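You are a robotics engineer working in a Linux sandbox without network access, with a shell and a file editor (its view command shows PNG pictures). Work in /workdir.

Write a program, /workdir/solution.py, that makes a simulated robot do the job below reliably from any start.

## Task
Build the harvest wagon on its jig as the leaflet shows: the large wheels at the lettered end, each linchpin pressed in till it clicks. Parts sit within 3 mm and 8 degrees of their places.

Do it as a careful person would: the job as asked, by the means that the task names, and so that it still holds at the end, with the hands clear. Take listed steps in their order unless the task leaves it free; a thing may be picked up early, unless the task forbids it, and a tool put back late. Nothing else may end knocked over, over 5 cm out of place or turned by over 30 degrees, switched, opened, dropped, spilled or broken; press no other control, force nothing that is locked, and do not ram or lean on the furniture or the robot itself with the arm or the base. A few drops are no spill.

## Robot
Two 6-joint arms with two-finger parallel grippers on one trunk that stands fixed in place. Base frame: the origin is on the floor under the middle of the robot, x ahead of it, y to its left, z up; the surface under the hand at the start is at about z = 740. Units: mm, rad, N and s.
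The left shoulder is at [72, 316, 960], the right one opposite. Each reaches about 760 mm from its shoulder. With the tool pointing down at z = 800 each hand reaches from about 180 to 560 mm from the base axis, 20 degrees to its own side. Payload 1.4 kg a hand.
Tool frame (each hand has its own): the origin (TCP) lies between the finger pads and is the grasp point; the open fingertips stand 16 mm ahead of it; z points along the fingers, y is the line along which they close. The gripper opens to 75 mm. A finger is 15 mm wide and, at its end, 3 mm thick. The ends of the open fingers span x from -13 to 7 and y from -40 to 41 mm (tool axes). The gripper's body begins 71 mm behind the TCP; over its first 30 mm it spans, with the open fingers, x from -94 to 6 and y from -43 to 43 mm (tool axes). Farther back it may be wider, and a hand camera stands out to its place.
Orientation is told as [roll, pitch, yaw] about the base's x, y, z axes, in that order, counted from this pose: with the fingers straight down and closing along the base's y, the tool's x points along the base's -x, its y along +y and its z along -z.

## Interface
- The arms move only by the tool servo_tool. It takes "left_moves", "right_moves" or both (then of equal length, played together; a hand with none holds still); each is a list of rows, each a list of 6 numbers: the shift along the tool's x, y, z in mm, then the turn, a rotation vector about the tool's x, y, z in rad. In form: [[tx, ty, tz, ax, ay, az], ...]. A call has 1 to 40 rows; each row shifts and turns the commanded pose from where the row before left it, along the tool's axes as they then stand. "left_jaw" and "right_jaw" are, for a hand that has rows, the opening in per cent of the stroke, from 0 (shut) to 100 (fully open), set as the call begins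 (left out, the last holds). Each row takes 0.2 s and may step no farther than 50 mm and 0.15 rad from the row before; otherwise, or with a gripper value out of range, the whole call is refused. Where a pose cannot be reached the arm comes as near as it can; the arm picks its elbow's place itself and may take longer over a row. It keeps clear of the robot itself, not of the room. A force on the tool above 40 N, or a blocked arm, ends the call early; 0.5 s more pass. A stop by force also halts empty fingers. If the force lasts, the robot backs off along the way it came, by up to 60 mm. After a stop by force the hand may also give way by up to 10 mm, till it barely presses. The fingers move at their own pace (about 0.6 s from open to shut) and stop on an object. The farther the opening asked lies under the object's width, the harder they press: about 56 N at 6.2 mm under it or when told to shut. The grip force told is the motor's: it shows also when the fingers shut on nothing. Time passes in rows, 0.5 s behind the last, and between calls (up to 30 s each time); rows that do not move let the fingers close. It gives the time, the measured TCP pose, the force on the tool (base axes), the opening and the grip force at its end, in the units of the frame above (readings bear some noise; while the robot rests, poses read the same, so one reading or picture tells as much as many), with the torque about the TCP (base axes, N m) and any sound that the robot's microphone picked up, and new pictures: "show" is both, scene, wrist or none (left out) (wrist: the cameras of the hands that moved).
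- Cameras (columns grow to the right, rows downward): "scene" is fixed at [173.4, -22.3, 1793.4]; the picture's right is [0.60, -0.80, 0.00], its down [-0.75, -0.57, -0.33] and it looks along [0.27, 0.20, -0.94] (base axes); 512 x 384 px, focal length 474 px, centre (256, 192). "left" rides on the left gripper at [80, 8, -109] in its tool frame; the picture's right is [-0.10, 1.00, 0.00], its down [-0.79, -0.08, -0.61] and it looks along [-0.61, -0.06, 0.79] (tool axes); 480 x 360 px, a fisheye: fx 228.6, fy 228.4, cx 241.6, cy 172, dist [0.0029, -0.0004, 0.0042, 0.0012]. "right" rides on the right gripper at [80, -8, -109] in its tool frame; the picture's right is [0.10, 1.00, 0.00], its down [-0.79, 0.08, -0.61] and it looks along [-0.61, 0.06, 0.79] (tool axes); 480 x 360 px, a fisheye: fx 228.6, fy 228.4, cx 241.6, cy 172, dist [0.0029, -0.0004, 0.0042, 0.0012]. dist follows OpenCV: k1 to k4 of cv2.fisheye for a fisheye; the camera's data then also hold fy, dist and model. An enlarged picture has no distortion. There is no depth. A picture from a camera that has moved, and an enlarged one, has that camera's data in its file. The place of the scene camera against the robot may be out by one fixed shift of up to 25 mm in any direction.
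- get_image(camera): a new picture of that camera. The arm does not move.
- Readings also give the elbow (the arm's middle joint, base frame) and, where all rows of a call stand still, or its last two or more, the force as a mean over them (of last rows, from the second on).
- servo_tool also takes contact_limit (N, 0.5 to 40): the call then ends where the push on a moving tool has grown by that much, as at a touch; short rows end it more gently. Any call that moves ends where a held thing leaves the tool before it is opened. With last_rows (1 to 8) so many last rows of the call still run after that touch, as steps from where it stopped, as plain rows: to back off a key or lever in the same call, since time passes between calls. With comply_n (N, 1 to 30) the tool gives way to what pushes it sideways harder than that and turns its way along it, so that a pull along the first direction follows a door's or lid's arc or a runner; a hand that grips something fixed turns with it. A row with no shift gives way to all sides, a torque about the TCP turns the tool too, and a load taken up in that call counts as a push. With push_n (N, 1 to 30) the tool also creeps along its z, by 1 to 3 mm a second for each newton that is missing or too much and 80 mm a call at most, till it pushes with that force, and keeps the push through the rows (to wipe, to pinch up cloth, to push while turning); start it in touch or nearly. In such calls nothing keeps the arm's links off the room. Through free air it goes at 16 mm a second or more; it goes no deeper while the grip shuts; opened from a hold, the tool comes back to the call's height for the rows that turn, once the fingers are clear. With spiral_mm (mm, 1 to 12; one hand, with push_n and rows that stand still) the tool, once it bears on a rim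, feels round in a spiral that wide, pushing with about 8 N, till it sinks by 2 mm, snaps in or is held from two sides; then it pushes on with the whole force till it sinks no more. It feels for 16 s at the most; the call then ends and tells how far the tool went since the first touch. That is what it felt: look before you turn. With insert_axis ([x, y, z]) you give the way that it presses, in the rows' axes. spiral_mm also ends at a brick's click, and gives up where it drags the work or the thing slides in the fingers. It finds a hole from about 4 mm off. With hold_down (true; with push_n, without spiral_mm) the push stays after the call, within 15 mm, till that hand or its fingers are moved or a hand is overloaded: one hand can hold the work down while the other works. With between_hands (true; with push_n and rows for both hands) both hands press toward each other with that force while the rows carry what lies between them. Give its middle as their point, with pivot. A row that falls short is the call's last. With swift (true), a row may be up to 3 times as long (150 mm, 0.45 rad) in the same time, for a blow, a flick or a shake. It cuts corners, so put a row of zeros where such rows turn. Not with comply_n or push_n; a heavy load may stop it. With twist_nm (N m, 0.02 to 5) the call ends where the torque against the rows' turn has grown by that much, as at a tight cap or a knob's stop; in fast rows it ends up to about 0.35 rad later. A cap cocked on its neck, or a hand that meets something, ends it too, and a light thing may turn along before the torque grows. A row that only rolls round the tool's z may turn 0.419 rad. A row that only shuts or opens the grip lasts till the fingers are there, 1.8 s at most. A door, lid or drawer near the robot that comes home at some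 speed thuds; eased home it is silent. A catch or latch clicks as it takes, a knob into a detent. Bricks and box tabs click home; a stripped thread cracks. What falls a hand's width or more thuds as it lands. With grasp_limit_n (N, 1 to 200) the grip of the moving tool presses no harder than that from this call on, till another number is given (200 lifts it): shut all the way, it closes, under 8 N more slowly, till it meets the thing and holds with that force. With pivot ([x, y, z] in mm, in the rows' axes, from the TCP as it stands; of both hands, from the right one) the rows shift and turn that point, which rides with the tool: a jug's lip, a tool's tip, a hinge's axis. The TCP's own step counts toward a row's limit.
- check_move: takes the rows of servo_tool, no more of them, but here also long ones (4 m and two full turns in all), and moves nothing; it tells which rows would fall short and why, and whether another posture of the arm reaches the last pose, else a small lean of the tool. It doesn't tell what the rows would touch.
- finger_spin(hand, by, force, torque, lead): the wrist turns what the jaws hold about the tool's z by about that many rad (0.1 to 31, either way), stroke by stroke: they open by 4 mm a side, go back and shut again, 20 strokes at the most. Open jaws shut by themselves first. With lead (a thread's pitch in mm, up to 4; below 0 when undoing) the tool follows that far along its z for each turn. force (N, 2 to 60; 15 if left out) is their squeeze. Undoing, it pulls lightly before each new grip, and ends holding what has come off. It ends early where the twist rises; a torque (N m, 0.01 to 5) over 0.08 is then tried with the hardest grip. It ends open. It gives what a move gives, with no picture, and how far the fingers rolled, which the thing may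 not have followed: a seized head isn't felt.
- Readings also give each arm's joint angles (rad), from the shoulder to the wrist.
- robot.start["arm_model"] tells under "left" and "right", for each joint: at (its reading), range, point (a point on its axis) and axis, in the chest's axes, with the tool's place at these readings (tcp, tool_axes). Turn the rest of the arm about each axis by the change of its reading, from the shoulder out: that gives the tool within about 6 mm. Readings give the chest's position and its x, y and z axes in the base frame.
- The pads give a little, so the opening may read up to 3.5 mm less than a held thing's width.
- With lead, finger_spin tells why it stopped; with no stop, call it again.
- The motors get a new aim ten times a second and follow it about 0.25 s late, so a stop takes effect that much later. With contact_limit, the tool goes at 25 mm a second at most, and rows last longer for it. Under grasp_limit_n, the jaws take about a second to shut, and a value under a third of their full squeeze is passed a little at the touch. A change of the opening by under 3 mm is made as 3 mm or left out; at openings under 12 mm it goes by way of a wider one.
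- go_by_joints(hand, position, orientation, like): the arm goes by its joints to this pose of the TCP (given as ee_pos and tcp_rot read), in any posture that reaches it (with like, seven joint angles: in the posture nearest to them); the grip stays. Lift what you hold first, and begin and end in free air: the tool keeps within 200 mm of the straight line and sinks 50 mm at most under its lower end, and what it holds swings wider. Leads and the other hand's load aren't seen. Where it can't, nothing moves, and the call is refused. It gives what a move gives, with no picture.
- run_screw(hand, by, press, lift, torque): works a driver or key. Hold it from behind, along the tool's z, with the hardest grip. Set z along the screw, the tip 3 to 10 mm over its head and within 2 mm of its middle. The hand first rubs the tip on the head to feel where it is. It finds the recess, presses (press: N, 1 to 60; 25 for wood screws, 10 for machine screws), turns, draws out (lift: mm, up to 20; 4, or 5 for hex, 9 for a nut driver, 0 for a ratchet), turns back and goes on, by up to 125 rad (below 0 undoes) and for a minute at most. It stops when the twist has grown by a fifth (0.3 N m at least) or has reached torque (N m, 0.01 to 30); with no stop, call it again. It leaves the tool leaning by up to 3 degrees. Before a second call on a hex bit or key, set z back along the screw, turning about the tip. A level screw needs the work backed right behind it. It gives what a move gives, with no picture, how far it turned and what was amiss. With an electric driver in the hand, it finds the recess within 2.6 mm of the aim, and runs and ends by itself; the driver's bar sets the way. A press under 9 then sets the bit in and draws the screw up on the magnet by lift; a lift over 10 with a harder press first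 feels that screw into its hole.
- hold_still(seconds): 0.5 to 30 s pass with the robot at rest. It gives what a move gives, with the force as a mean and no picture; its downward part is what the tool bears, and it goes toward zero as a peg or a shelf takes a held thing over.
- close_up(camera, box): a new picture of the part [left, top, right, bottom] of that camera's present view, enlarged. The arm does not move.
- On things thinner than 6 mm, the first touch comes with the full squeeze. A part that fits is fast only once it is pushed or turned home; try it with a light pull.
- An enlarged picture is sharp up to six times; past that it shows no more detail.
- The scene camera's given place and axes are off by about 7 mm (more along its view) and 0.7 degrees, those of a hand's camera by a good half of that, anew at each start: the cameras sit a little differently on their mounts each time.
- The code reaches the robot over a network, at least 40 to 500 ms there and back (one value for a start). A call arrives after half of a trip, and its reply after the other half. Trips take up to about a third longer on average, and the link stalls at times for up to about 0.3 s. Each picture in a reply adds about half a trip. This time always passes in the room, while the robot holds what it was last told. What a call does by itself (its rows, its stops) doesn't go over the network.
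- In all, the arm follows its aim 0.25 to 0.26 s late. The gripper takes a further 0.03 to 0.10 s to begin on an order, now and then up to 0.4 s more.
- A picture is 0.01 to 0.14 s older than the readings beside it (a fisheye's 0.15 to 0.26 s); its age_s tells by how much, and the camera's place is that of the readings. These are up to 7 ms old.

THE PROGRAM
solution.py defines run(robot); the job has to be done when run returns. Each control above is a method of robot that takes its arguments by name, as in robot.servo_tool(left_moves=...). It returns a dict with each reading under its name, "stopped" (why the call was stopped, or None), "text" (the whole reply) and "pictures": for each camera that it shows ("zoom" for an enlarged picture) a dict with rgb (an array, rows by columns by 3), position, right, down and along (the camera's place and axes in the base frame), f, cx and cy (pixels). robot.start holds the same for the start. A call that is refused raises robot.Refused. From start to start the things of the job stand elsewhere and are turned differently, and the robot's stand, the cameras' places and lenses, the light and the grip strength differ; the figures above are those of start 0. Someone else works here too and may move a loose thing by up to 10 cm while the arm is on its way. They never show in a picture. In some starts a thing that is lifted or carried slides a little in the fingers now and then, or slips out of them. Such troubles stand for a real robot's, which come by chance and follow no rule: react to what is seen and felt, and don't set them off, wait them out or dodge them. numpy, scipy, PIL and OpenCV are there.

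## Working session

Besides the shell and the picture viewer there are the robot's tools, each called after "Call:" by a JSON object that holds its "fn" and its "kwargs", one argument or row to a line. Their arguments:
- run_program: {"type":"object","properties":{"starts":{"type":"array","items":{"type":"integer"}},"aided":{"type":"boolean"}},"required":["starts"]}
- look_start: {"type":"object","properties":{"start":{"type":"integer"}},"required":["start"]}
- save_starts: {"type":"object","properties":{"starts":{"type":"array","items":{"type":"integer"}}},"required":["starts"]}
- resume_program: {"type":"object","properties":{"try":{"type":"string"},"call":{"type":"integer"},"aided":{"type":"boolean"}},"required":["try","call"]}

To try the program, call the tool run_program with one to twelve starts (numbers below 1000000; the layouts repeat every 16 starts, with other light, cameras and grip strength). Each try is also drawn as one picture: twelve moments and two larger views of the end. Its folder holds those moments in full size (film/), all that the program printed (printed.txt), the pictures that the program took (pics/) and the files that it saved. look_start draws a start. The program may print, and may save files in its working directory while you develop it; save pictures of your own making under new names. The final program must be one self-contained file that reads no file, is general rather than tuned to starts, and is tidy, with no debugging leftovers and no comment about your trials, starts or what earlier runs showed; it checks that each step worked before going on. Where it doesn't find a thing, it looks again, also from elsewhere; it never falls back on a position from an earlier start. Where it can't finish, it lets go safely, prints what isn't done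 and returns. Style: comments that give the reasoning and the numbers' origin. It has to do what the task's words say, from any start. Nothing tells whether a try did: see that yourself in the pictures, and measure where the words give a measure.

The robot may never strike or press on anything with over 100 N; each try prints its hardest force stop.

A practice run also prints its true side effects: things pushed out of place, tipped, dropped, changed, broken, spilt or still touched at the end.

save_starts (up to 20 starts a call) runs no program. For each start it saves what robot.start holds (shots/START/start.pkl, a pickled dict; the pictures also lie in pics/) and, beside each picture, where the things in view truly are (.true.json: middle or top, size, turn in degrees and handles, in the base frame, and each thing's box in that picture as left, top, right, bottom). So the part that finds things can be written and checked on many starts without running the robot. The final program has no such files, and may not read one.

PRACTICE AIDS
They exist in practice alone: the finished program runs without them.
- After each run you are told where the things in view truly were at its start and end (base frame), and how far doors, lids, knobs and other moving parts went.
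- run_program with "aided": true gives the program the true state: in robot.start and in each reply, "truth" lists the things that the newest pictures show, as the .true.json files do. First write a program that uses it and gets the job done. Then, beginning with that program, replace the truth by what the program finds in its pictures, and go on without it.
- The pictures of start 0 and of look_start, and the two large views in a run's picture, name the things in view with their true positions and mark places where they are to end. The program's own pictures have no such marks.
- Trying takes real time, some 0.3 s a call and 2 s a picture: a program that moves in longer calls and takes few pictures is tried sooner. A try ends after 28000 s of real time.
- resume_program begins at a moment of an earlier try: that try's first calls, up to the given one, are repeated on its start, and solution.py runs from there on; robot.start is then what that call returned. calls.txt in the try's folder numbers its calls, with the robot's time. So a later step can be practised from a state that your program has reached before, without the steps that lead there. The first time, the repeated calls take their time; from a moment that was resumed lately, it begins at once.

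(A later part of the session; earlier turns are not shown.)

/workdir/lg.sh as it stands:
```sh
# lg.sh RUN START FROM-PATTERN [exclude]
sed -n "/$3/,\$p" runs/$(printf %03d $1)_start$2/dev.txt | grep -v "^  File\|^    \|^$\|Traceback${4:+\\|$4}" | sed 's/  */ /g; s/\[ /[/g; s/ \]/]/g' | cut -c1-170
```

```bash
cd /workdir; bash lg.sh 41 155 '===== front right linchpin' 'review|search' | cut -c1-220 | head -90
```

```text
[337 726s] ===== front right linchpin
[337 726s] pick linchpin [352.91 208.15 745.57] left lean 17.0 [-0. -0. -9.] 3.2
[341 746s] fit PIN look_at pics [341] agree 0.88 n 72/83 move [-2.05 -0.66 1.89] [0.11 -0.07 0.84] sd [0.66 0.73 1.22]
[342 751s] settle [-2.87 1.03 -0.7] lead [-1.3 -1. 5.9 -8. -2.8 1.2]
[343 756s] settle [-1.36 0.53 -0.43] lead [-1.4 -0.4 3.9 -7.1 -2.9 1.4]
[344 756s] fit PIN look_at pics [344] agree 0.90 n 65/74 move [0.05 0.44 0.45] [0.06 -0.03 -0.06] sd [0.69 0.73 1.05]
[345 758s] settle [-0.79 -0.12 0.3] lead [-1.1 0.8 2.7 -7. -1.9 0.4]
[346 761s] settle [0.83 0.31 0.44] lead [-0.3 1.7 2.2 -6. -1.8 -0.3]
[346 761s] at [-0.91 -0.29 -0.25 0. -0. -0.01]
[347 763s] opening 1.7 3.2
[349 764s] fit PIN check_grip pics [349] agree 0.91 n 43/47 move [0.15 0.17 0.1] [0.21 -0.21 -0.12] sd [0.75 0.73 1.06]
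[349 764s] grip [1.26 0.03 12.96] [0.02 -0.31 0.08]
[349 764s] hand over [421.79 4.94 888.33] leans [np.float64(34.0), np.float64(40.0)] [0. 0. 11.] 11
[352 772s] fit PIN check_grip pics [352] agree 1.00 n 49/49 move [0.11 -0.06 -0.01] [-0.12 -0.36 0.26] sd [0.75 0.74 0.88]
[352 772s] grip [1.13 0.01 12.98] [0.02 -0.77 0.07]
[355 783s] fit PIN line_up pics [355] agree 0.95 n 60/64 move [-1.38 0.87 0.75] [-0. 0.07 -0.1] sd [0.54 0.57 1.4]
[356 788s] settle [-0.15 -1. -1.02] lead [-2.4 -2.2 5.3 -4.9 -1.4 -1.8]
[357 792s] settle [-0.41 -0.27 -0.36] lead [-2.2 -2. 5.5 -6.3 -0.1 -2.1]
[358 792s] fit PIN line_up pics [358] agree 0.98 n 55/56 move [-0.1 -0.31 0.08] [0. 0.05 -0.06] sd [0.44 0.6 1.36]
[359 792s] fit TIPS line_up pics [359] agree 0.43 n 13/30 move [0.34 0.44 -0.97] [-0.06 0.07 -0.05] sd [0.29 0.32 0.5]
[360 798s] settle [-0.84 -1.41 -0.52] lead [-2.7 -1.5 3.8 -6.3 -1.6 -2.7]
[361 802s] settle [0.14 0.15 0.73] lead [-2.6 -1. 4. -6.6 -1.4 -2.1]
[362 802s] fit PIN line_up pics [362] agree 0.97 n 57/59 move [-0.46 0.39 -0.12] [-0. 0.03 -0.04] sd [0.38 0.59 1.29]
[363 802s] fit TIPS line_up pics [363] agree 0.58 n 7/12 move [0.54 0.69 -1.4] [-0.09 0.16 -0.13] sd [0.29 0.29 0.44]
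[364 805s] settle [0.19 -0.95 0.72] lead [-2.1 0.1 3.6 -7.7 -1.5 -1.]
[364 805s] at [1.05 0.21 -0.43 -0. 0. -0.]
[365 806s] opening 9.5 11
[369 814s] fit PIN check_grip pics [369] agree 0.89 n 50/59 move [0.14 0.27 -0.46] [0.19 0.39 -0.03] sd [0.36 0.57 1.19]
[369 814s] grip [1.2 -0.02 13.46] [-0.2 -0.34 0.18]
[369 814s] insert front right linchpin right lean 45.0 q [0.65 1.23 0.77 0.33 1.57 -0.05]
[369 814s] steady left [-62. 30. 68.] lean 15.0
[374 829s] fit WAGON look_in pics [374] agree 0.93 n 103/114 move [-2.7 -0.01 -0.07] [-0.04 0.11 0.13] sd [0.57 0.38 0.8]
[375 834s] settle [0.11 0.21 -0.76] lead [-0.3 0.4 3.2 -6.7 -2.3 -0.9]
[377 840s] bear [-62.45 28.48 69.18] force [-0.6 0.2 5.8]
[381 848s] fit WAGON look_in pics [380, 381] agree 0.92 n 451/591 move [-3.86 -1.26 -0.] [-0.63 -0.16 -0.04] sd [0.36 0.38 0.24]
[382 848s] fit WAGON look_in pics [382] agree 0.98 n 87/94 move [-1.16 0.56 -1.59] [0.16 0.15 -0.03] sd [0.81 0.61 0.79]
[383 848s] fit PIN check_grip pics [381, 383] agree 0.48 n 33/74 move [-0.25 -0.32 0.25] [4.18 -5.33 -0.05] sd [0.49 0.37 0.33]
[383 848s] grip [1.3 -0.12 13.01] [-0.26 -7.12 0.2]
[384 848s] fit SMALL check_wheel pics [384] agree 0.94 n 243/260 move [0.17 -0.68 -0.54] [0.47 -0.04 0.46] sd [0.24 0.25 0.2]
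[384 848s] wheel short 0.68
[384 848s] TROUBLE front right linchpin the right arm cannot reach that far
[405 877s] fit WAGON sight_wagon pics [405] agree 0.92 n 366/491 move [-1.74 0.72 -0.67] [-0. -0.01 -0.07] sd [0.32 0.37 1.01]
[406 877s] review rack 0.75 0.4 236 300 [0.33 0.49 -0.32 0. 0. 0.]
[407 877s] review rack 0.96 0.67 296 303 [-0.13 0.52 0.15 0. 0. 0.]
[408 877s] review pin block 0.95 0.63 294 308 [-1.67 -4.06 0.24 0. 0.01 -0.01]
[409 877s] review stake side 0.85 0.52 326 541 [-0.37 0.02 0.01 0. -0. -0.01]
[410 877s] review stake side 0.77 0.43 270 567 [0.34 -0.52 0. 0. 0. -0.]
[411 877s] review pumpkin 0.9 0.72 138 157 [-0.07 0.01 0.17 -0. 0. -0.]
[412 877s] review linchpin 0.0 0.0 0 68 [0. 0. 0. 0. 0. 0.]
[415 877s] TROUBLE front right linchpin no linchpin can be found and reached
[438 877s] fit WAGON sight_wagon pics [438] agree 0.92 n 369/495 move [-1.74 0.72 -0.65] [-0. -0.01 -0.07] sd [0.32 0.37 1.01]
[439 877s] review rack 0.72 0.36 216 282 [0.08 0.05 -0.28 0. 0. 0.]
[440 877s] review rack 0.97 0.67 300 306 [-0.02 -0.17 0.16 0. 0. -0.]
[441 877s] review pin block 0.95 0.63 295 308 [-0.01 -0.06 0.16 0. 0. -0.]
[442 877s] review stake side 0.85 0.52 328 537 [-0.11 0.01 0.03 -0. -0. 0.]
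[443 877s] review stake side 0.77 0.44 266 568 [-0.07 0.06 0.05 -0. 0. 0.]
[444 877s] review pumpkin 0.87 0.71 131 155 [-0.09 -0.05 0.18 -0. 0. -0.]
[445 877s] review linchpin 0.79 0.67 46 64 [4.05 1.09 0.11 -0. 0. -0.06]
[445 877s] TROUBLE front right linchpin no linchpin can be found and reached
[467 877s] fit WAGON sight_wagon pics [467] agree 0.92 n 370/496 move [-1.73 0.73 -0.68] [-0. -0.01 -0.07] sd [0.32 0.37 1.01]
[468 877s] review rack 0.72 0.36 209 271 [0.11 0.14 -0.26 0. 0. -0.]
[469 877s] review rack 0.99 0.68 304 306 [-0.03 -0.02 0.13 0. 0. 0.]
[470 877s] review pin block 0.97 0.64 300 309 [-0.04 -0.06 0.15 0. 0. 0.]
[471 877s] review stake side 0.86 0.53 340 549 [-0.1 -0.07 0.05 -0. -0. 0.]
[472 877s] review stake side 0.77 0.44 269 569 [0. -0.1 0.08 -0. 0. -0.]
[473 877s] review pumpkin 0.88 0.71 133 156 [-0.06 -0.02 0.17 -0. 0. 0.]
[474 877s] review linchpin 0.79 0.67 45 63 [3.71 0.73 0.1 -0. 0. -0.05]
[474 877s] TROUBLE front right linchpin no linchpin can be found and reached
[497 877s] fit WAGON sight_wagon pics [497] agree 0.92 n 368/496 move [-1.73 0.73 -0.68] [-0. -0.01 -0.07] sd [0.32 0.37 1.01]
[498 877s] review rack 0.79 0.37 212 257 [0.11 0.18 -0.22 0. 0. -0.]
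[499 877s] review rack 0.99 0.68 303 306 [-0.01 -0.04 0.1 0. 0. -0.]
[500 877s] review pin block 0.97 0.65 299 309 [-0.03 -0.05 0.14 -0. 0. 0.]
[501 877s] review stake side 0.85 0.52 334 544 [-0.05 -0.15 0.04 -0. -0. 0.]
[502 877s] review stake side 0.75 0.43 260 570 [-0.01 -0.06 0.07 -0. 0. 0.]
[503 877s] review pumpkin 0.88 0.71 131 153 [-0.03 -0.04 0.14 -0. 0. -0.]
[504 877s] review linchpin 0.8 0.68 46 63 [3.74 0.54 0.09 -0. 0. -0.05]
[504 877s] TROUBLE front right linchpin no linchpin can be found and reached
[526 877s] fit WAGON sight_wagon pics [526] agree 0.93 n 374/495 move [-1.74 0.72 -0.66] [-0. -0.01 -0.07] sd [0.32 0.37 1.01]
[527 877s] review rack 0.82 0.37 216 255 [0.05 0.03 -0.17 0. 0. 0.]
[528 877s] review rack 0.99 0.69 304 306 [-0.01 -0.05 0.09 0. 0. 0.]
[529 877s] review pin block 0.97 0.65 301 311 [-0.02 -0.04 0.12 -0. 0. 0.]
[530 877s] review stake side 0.87 0.53 335 542 [-0.01 -0.01 0.06 -0. -0. -0.]
[531 877s] review stake side 0.76 0.43 265 569 [-0.03 -0.04 0.08 -0. -0. -0.]
[532 877s] review pumpkin 0.88 0.71 132 153 [-0.07 -0. 0.16 -0. 0. 0.]
[533 877s] review linchpin 0.79 0.67 45 63 [3.74 0.49 0.09 -0. 0. -0.05]
[533 877s] TROUBLE front right linchpin no linchpin can be found and reached
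[555 877s] fit WAGON sight_wagon pics [555] agree 0.92 n 373/497 move [-1.75 0.72 -0.66] [-0. -0.01 -0.07] sd [0.32 0.37 1.01]
[556 877s] review rack 0.8 0.36 211 253 [0.05 0.01 -0.13 0. 0. 0.]
[557 877s] review rack 0.99 0.68 304 306 [-0.02 -0. 0.08 0. 0. 0.]
[558 877s] review pin block 0.95 0.65 298 311 [-0.01 -0.03 0.1 -0. 0. 0.]
```

```bash
cd /workdir; export OMP_NUM_THREADS=1; python3 ov.py 41 152 4 0.8 304 306 307 310 319 404 435 438; cp v/a.png v/a152.png; python3 ov.py 41 155 3 0.9 369 380 381 383 384 405; cat src/hand.py
```

```text
8
6


# ---------------------------------------------------------------------------------------------------- the arms

STIFFNESS = np.array([80, 80, 80, 10, 10, 10.0])      # N m/rad, from the joints' lag when pressing on the table
DITHER = np.array([10, 15, 17, 15, 13, 10]) / 1000    # rad; about twice the lag that friction leaves
SIGNS = np.array(list(itertools.product((1,), *5 * [(1, -1)])))
HAND_MASS_CENTRE = np.array([-44.0, 0, -90])
# An arm's errors in rad: six joint offsets, six sags for a metre of the hand's lever, three tilts of the camera.
# The sags are those of this kind of arm, measured by its camera; the calibration refines all fifteen.
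USUAL_ERRORS = np.r_[np.zeros(6), 0, 0.026, 0.005, 0.058, 0.058, 0, np.zeros(3)]
ERROR_SPREAD = np.r_[np.full(6, 0.04), 1e-4, 0.012, 0.012, 0.03, 0.03, 1e-4, np.full(3, 0.008)]
LINK_RADIUS = 42.0
KNOB = np.array([1.15 * unit(v) for v in itertools.product((-1, 0, 1), repeat=3) if any(v)])   # holds a unit ball


class Eye:
    """A camera where it stands now. Its pictures hold for as long as nothing moves."""

    def __init__(self, robot, name, camera):
        self.robot, self.name = robot, name
        self.lens = Picture(robot.start['pictures'][name], camera)

    def sees(self, point):
        return self.lens.inside(self.lens.project(point), 10)[0]

    def wide(self):
        return Picture(self.robot.get_image(camera=self.name)['pictures'][self.name], self.lens.camera)

    def zoom(self, point, size):
        """An enlarged picture, `size` mm across at that point; beyond six times or 5 px/mm it would tell no more."""
        lens = self.lens
        width = np.clip(max(size, 96) * lens.scale(point), lens.size[0] / 6, 240)
        half = np.array([width, width if lens.fisheye else 0.75 * width]) / 2
        middle = np.clip(lens.project(point)[0], half, lens.size - half)
        reply = self.robot.close_up(camera=self.name, box=[int(v) for v in np.r_[middle - half, middle + half]])
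        return Picture(reply['pictures']['zoom'], lens.camera)


class Hand:
    """One arm with its gripper and camera. `q` are the joints as read, `tool` is where the TCP truly is."""

    def __init__(self, cell, side):
        self.cell, self.robot, self.side = cell, cell.robot, side
        self.errors = USUAL_ERRORS
        self.trim = np.eye(4)            # what the last look added to that; it holds near where it was taken
        self.held = self.grip = None     # the thing in the fingers and its pose in the tool's frame
        self.grasp = None
        self.haven = None                # a free pose to which it can go straight back from where it works
        self.bearing = None              # while it holds the wagon down: its readings for no force
        self.watching = False            # whether its camera looks on at the other hand's work
        self.failed = []                 # the havens from which a step went wrong
        self.lead = np.zeros(6)          # by how much the joints' aims have to lead the readings that are wanted
        self.read(self.robot.start)
        self.rest()
        self.adrift = False
        self.seat = inv(forward(side, self.q)) @ Picture(self.robot.start['pictures'][side]).told

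    def read(self, reply):
        def value(name):
            return reply[f'{self.side}_{name}']

        R = Rotation.from_euler('xyz', value('tcp_rot')).as_matrix() @ DOWN
        self.q = backward(self.side, pose(R, value('ee_pos')))
        self.opening, self.force = value('opening'), np.array(value('ft_force'))

    def rest(self):
        """At the start and after a stop the robot commands the pose that it measured then, which is known roughly only."""
        self.aim, self.adrift = self.q + self.lead, True
        self.command = forward(self.side, self.aim)

    def renew_command(self):
        """Gives the present aim as an absolute pose, so that the commanded one is known exactly again."""
        T = forward(self.side, self.aim)
        at, angles = T[:3, 3].round(1), Rotation.from_matrix(T[:3, :3] @ DOWN).as_euler('xyz').round(3)
        with contextlib.suppress(self.robot.Refused):
            self.cell.read(self.robot.go_by_joints(hand=self.side, position=at.tolist(), orientation=angles.tolist(),
                                                   like=np.insert(self.aim, 2, 0).tolist()))
            self.command, self.adrift = pose(Rotation.from_euler('xyz', angles).as_matrix() @ DOWN, at), False

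    # ---- where it is

    def levers(self, q):
        points, axes, T = chain(self.side, q)
        return (np.cross(apply(T, HAND_MASS_CENTRE) - points, -Z) * axes).sum(1) / 1000

    def bend(self, q):
        """By how much the true joint angles differ from the readings q."""
        return self.errors[:6] + self.errors[6:12] * self.levers(q)

    def tool_at(self, q):
        return self.trim @ self.cell.base @ forward(self.side, q + self.bend(q))

    @property
    def tool(self):
        return self.tool_at(self.q)

    @property
    def mount(self):
        """The camera's pose on the tool. It is tilted about the fingertips, which so keep their place in its view."""
        return motion(np.r_[0, 0, 0, self.errors[12:]], PINCH * Z) @ self.seat

    def joints_for(self, T):
        """The readings at which the tool truly has this pose. For a stack of poses the sag is taken as it is now."""
        q = backward(self.side, inv(self.trim @ self.cell.base) @ T)
        return q - self.bend(q - self.errors[:6] if q.ndim == 1 else self.q)

    def jacobian(self, q, centre):
        """The twist about `centre` for a radian of each joint."""
        points, axes, _ = chain(self.side, q)
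        return np.c_[np.cross(axes, centre - points), axes].T

    def links(self, q):
        """The ends of the upper arm, of the forearm and of the roll motor, which sticks out ahead of the wrist."""
        points, axes, _ = chain(self.side, q + self.bend(self.q))
        motor = points[4] - 70 * axes[4] * SENSE[self.side][4]
        return apply(self.cell.base, [points[1:3], points[2:4], [points[4], motor]])

    def balls(self, q, opening):
        """The gripper and the links beyond the elbow, as the planner tests them against the room."""
        centres = np.vstack([np.linspace(*ends, n) for ends, n in zip(self.links(q)[1:], (8, 3))])
        return np.vstack([carried(self.tool_at(q), gripper_balls(opening)), np.insert(centres, 3, LINK_RADIUS, 1)])

    def bodies(self, q=None, fingers=FINGERS):
        q = self.q if q is None else q
        links = Shape([Solid((ends[:, None] + LINK_RADIUS * KNOB).reshape(-1, 3)) for ends in self.links(q)])
        return gripper(self.tool_at(q), self.opening, fingers) + [(links, np.eye(4))]

    def eye(self):
        return Eye(self.robot, self.side, self.tool @ self.mount)

    def view_fingertips(self):
        return Eye(self.robot, self.side, self.seat).zoom(PINCH * Z, 110)

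    def place_camera(self, pictures):
        """Corrects the camera's place on the hand by pictures of the open fingertips. Tells whether they were seen."""
        fit = Fit(pictures, gripper(np.eye(4), self.opening, TIPS)[:2], [], PINCH * Z, (6, 6, 6, 0.003, 0.003, 0.003),
                  search=8, rounds=(8, 5, 3, 2))
        if fit.agreement > 0.6:
            self.seat = inv(fit.motion) @ self.seat
        return fit.agreement > 0.6

    def correct(self, by):
        """Takes in that the hand truly lies this motion away from where it was believed to be."""
        self.trim = by @ self.trim
        self.carry()

    def untrim(self):
        self.trim = np.eye(4)
        self.carry()

    def carry(self):
        if self.held:
            self.held.pose = self.tool @ self.grip

    def feels(self, grasp):
        """Whether the opening is that of this grasp. The pads give by up to 3.5 mm, and grooves take up to a tenth."""
        return max(0.9 * grasp.width - 3.5, 0.5) < self.opening < grasp.width + 2

    def hold(self, thing, grasp, tool):
        """Closing centres the thing and squares it to the pads, so it lies much as planned."""
        self.held, self.grasp, self.grip = thing, grasp, inv(tool)
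        self.point = apply(tool @ inv(grasp.tool), grasp.point)
        self.nominal = tool  #D
        self.carry()

    # ---- how it moves

    def rows(self, aims):
        """The joints' aims as rows of servo_tool, whose limits are 50 mm and 0.15 rad a row."""
        rows = []
        for q in np.clip(aims, LOWEST + 0.01, HIGHEST - 0.01):
            for T in between(self.command, forward(self.side, q), 49, 0.149):
                # The robot takes rows to 0.1 mm; rounding them here keeps count of its commanded pose.
                step = inv(self.command) @ T
                by, about = step[:3, 3].round(1), rotvec(step[:3, :3]).round(4)
                rows.append([*by.tolist(), *about.tolist()])
                self.command = self.command @ pose(rot(about), by)
        self.aim = aims[-1]
        return rows

    def play(self, aims, opening=None):
        jaw = {} if opening is None else {f'{self.side}_jaw': float(np.clip(opening / 0.75, 0, 100))}
        self.cell.play({self: aims}, **jaw)

    def jaws(self, opening):
        """Three still rows give the fingers their 0.6 s."""
        self.play([self.aim] * 3, opening)

    def follow(self, joints, opening=None):
        """Goes through these readings in turn, at about 200 mm/s."""
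        aims = [self.aim]
        for q in joints:
            start, goal = aims[-1], q + self.lead
            way = length(forward(self.side, goal)[:3, 3] - forward(self.side, start)[:3, 3])
            aims += list(np.linspace(start, goal, int(max(way / 35, np.abs(goal - start).max() / 0.11)) + 2)[1:])
            aims.append(goal)   # a still row, so that the corner isn't cut
        self.play(aims[1:], opening)

    def line(self, poses, step):
        """The aims for straight ways through these poses, `step` mm a row."""
        way = [self.tool]
        for T in poses:
            way += between(way[-1], T, step, step / 100)
        joints = [self.joints_for(T) for T in way[1:]]
        if room(np.array(joints)).min() < -0.05:
            raise Trouble(f'the {self.side} arm cannot reach that far')
        return [q + self.lead for q in joints]

    def glide(self, *poses, step=10, opening=None):
        self.play(self.line(poses, step), opening)

    def dither(self):
        """A swing of every joint, with the signs that move the fingertips least."""
        J = self.jacobian(self.q, apply(forward(self.side, self.q), PINCH * Z))[:3]
        return min(DITHER * SIGNS, key=lambda swing_: length(J @ swing_))

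    def shake(self, before=(), size=1.0):
        """Friction lets the joints stick up to 10 mrad short; a fading shake leaves each in the middle of that band."""
        aim, dither, n = before[-1] if len(before) else self.aim, size * self.dither(), 2 * int(8 * size)
        self.play(list(before) + [aim + dither * (1 - i / n) * (-1) ** i for i in range(n + 1)])

    def settle(self, T, within=1.3, size=1.0):
        """Goes there as exactly as the readings allow; a third of what is still missing is added to the aim's lead."""
        aims, goal = self.line([T], 10), self.joints_for(T)
        for _ in range(2):
            self.shake(aims, size)
            self.lead = np.clip(self.lead + 0.35 * (goal - self.q), -0.04, 0.04)
            say('      settle', apply(self.tool, PINCH * Z) - apply(T, PINCH * Z), 'lead', (self.lead * 1e3).round(1))  #D
            if length(apply(self.tool, PINCH * Z) - apply(T, PINCH * Z)) < within:
                break
            aims = [goal + self.lead]

    def creep(self, poses, step):
        """Goes through these poses, `step` mm a row, shaking lightly all the way so that chamfers can guide the part."""
        aims, dither = self.line(poses, step), 0.5 * self.dither()
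        self.shake([q + dither * (-1) ** i for i, q in enumerate(aims[:-1])] + aims[-1:], 0.5)

    def relax(self):
        """Takes all push off: the aim returns to where the joints are."""
        self.bearing = None
        self.shake(list(np.linspace(self.aim, self.q + self.lead, 4)[1:]), 0.4)

    def push(self, q, force):
        """By how much each joint's aim has to lead for the fingertips to exert this force vector.

        Shifting the aim straight along the force instead would twist the soft wrist and push sideways as well.
        """
        return force @ self.jacobian(q, apply(forward(self.side, q), TIP))[:3] / 1000 / STIFFNESS

    def stroke(self, end, force, keep=0 * Z):
        """Aims that lead on to the readings `end`, rise to this force beyond them and ease off to the force `keep`.

        They never stand still on the way, since the robot takes an arm that rests far from its aim to be blocked.
        """
        peak, after = (end + self.lead + self.push(end, f) for f in (force, keep))
        rise = [*np.linspace(self.aim, peak, 13)[1:], peak]
        return [q + 0.5 * self.dither() * (-1) ** i for i, q in enumerate(rise)] + list(np.linspace(peak, after, 9)[1:])
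```

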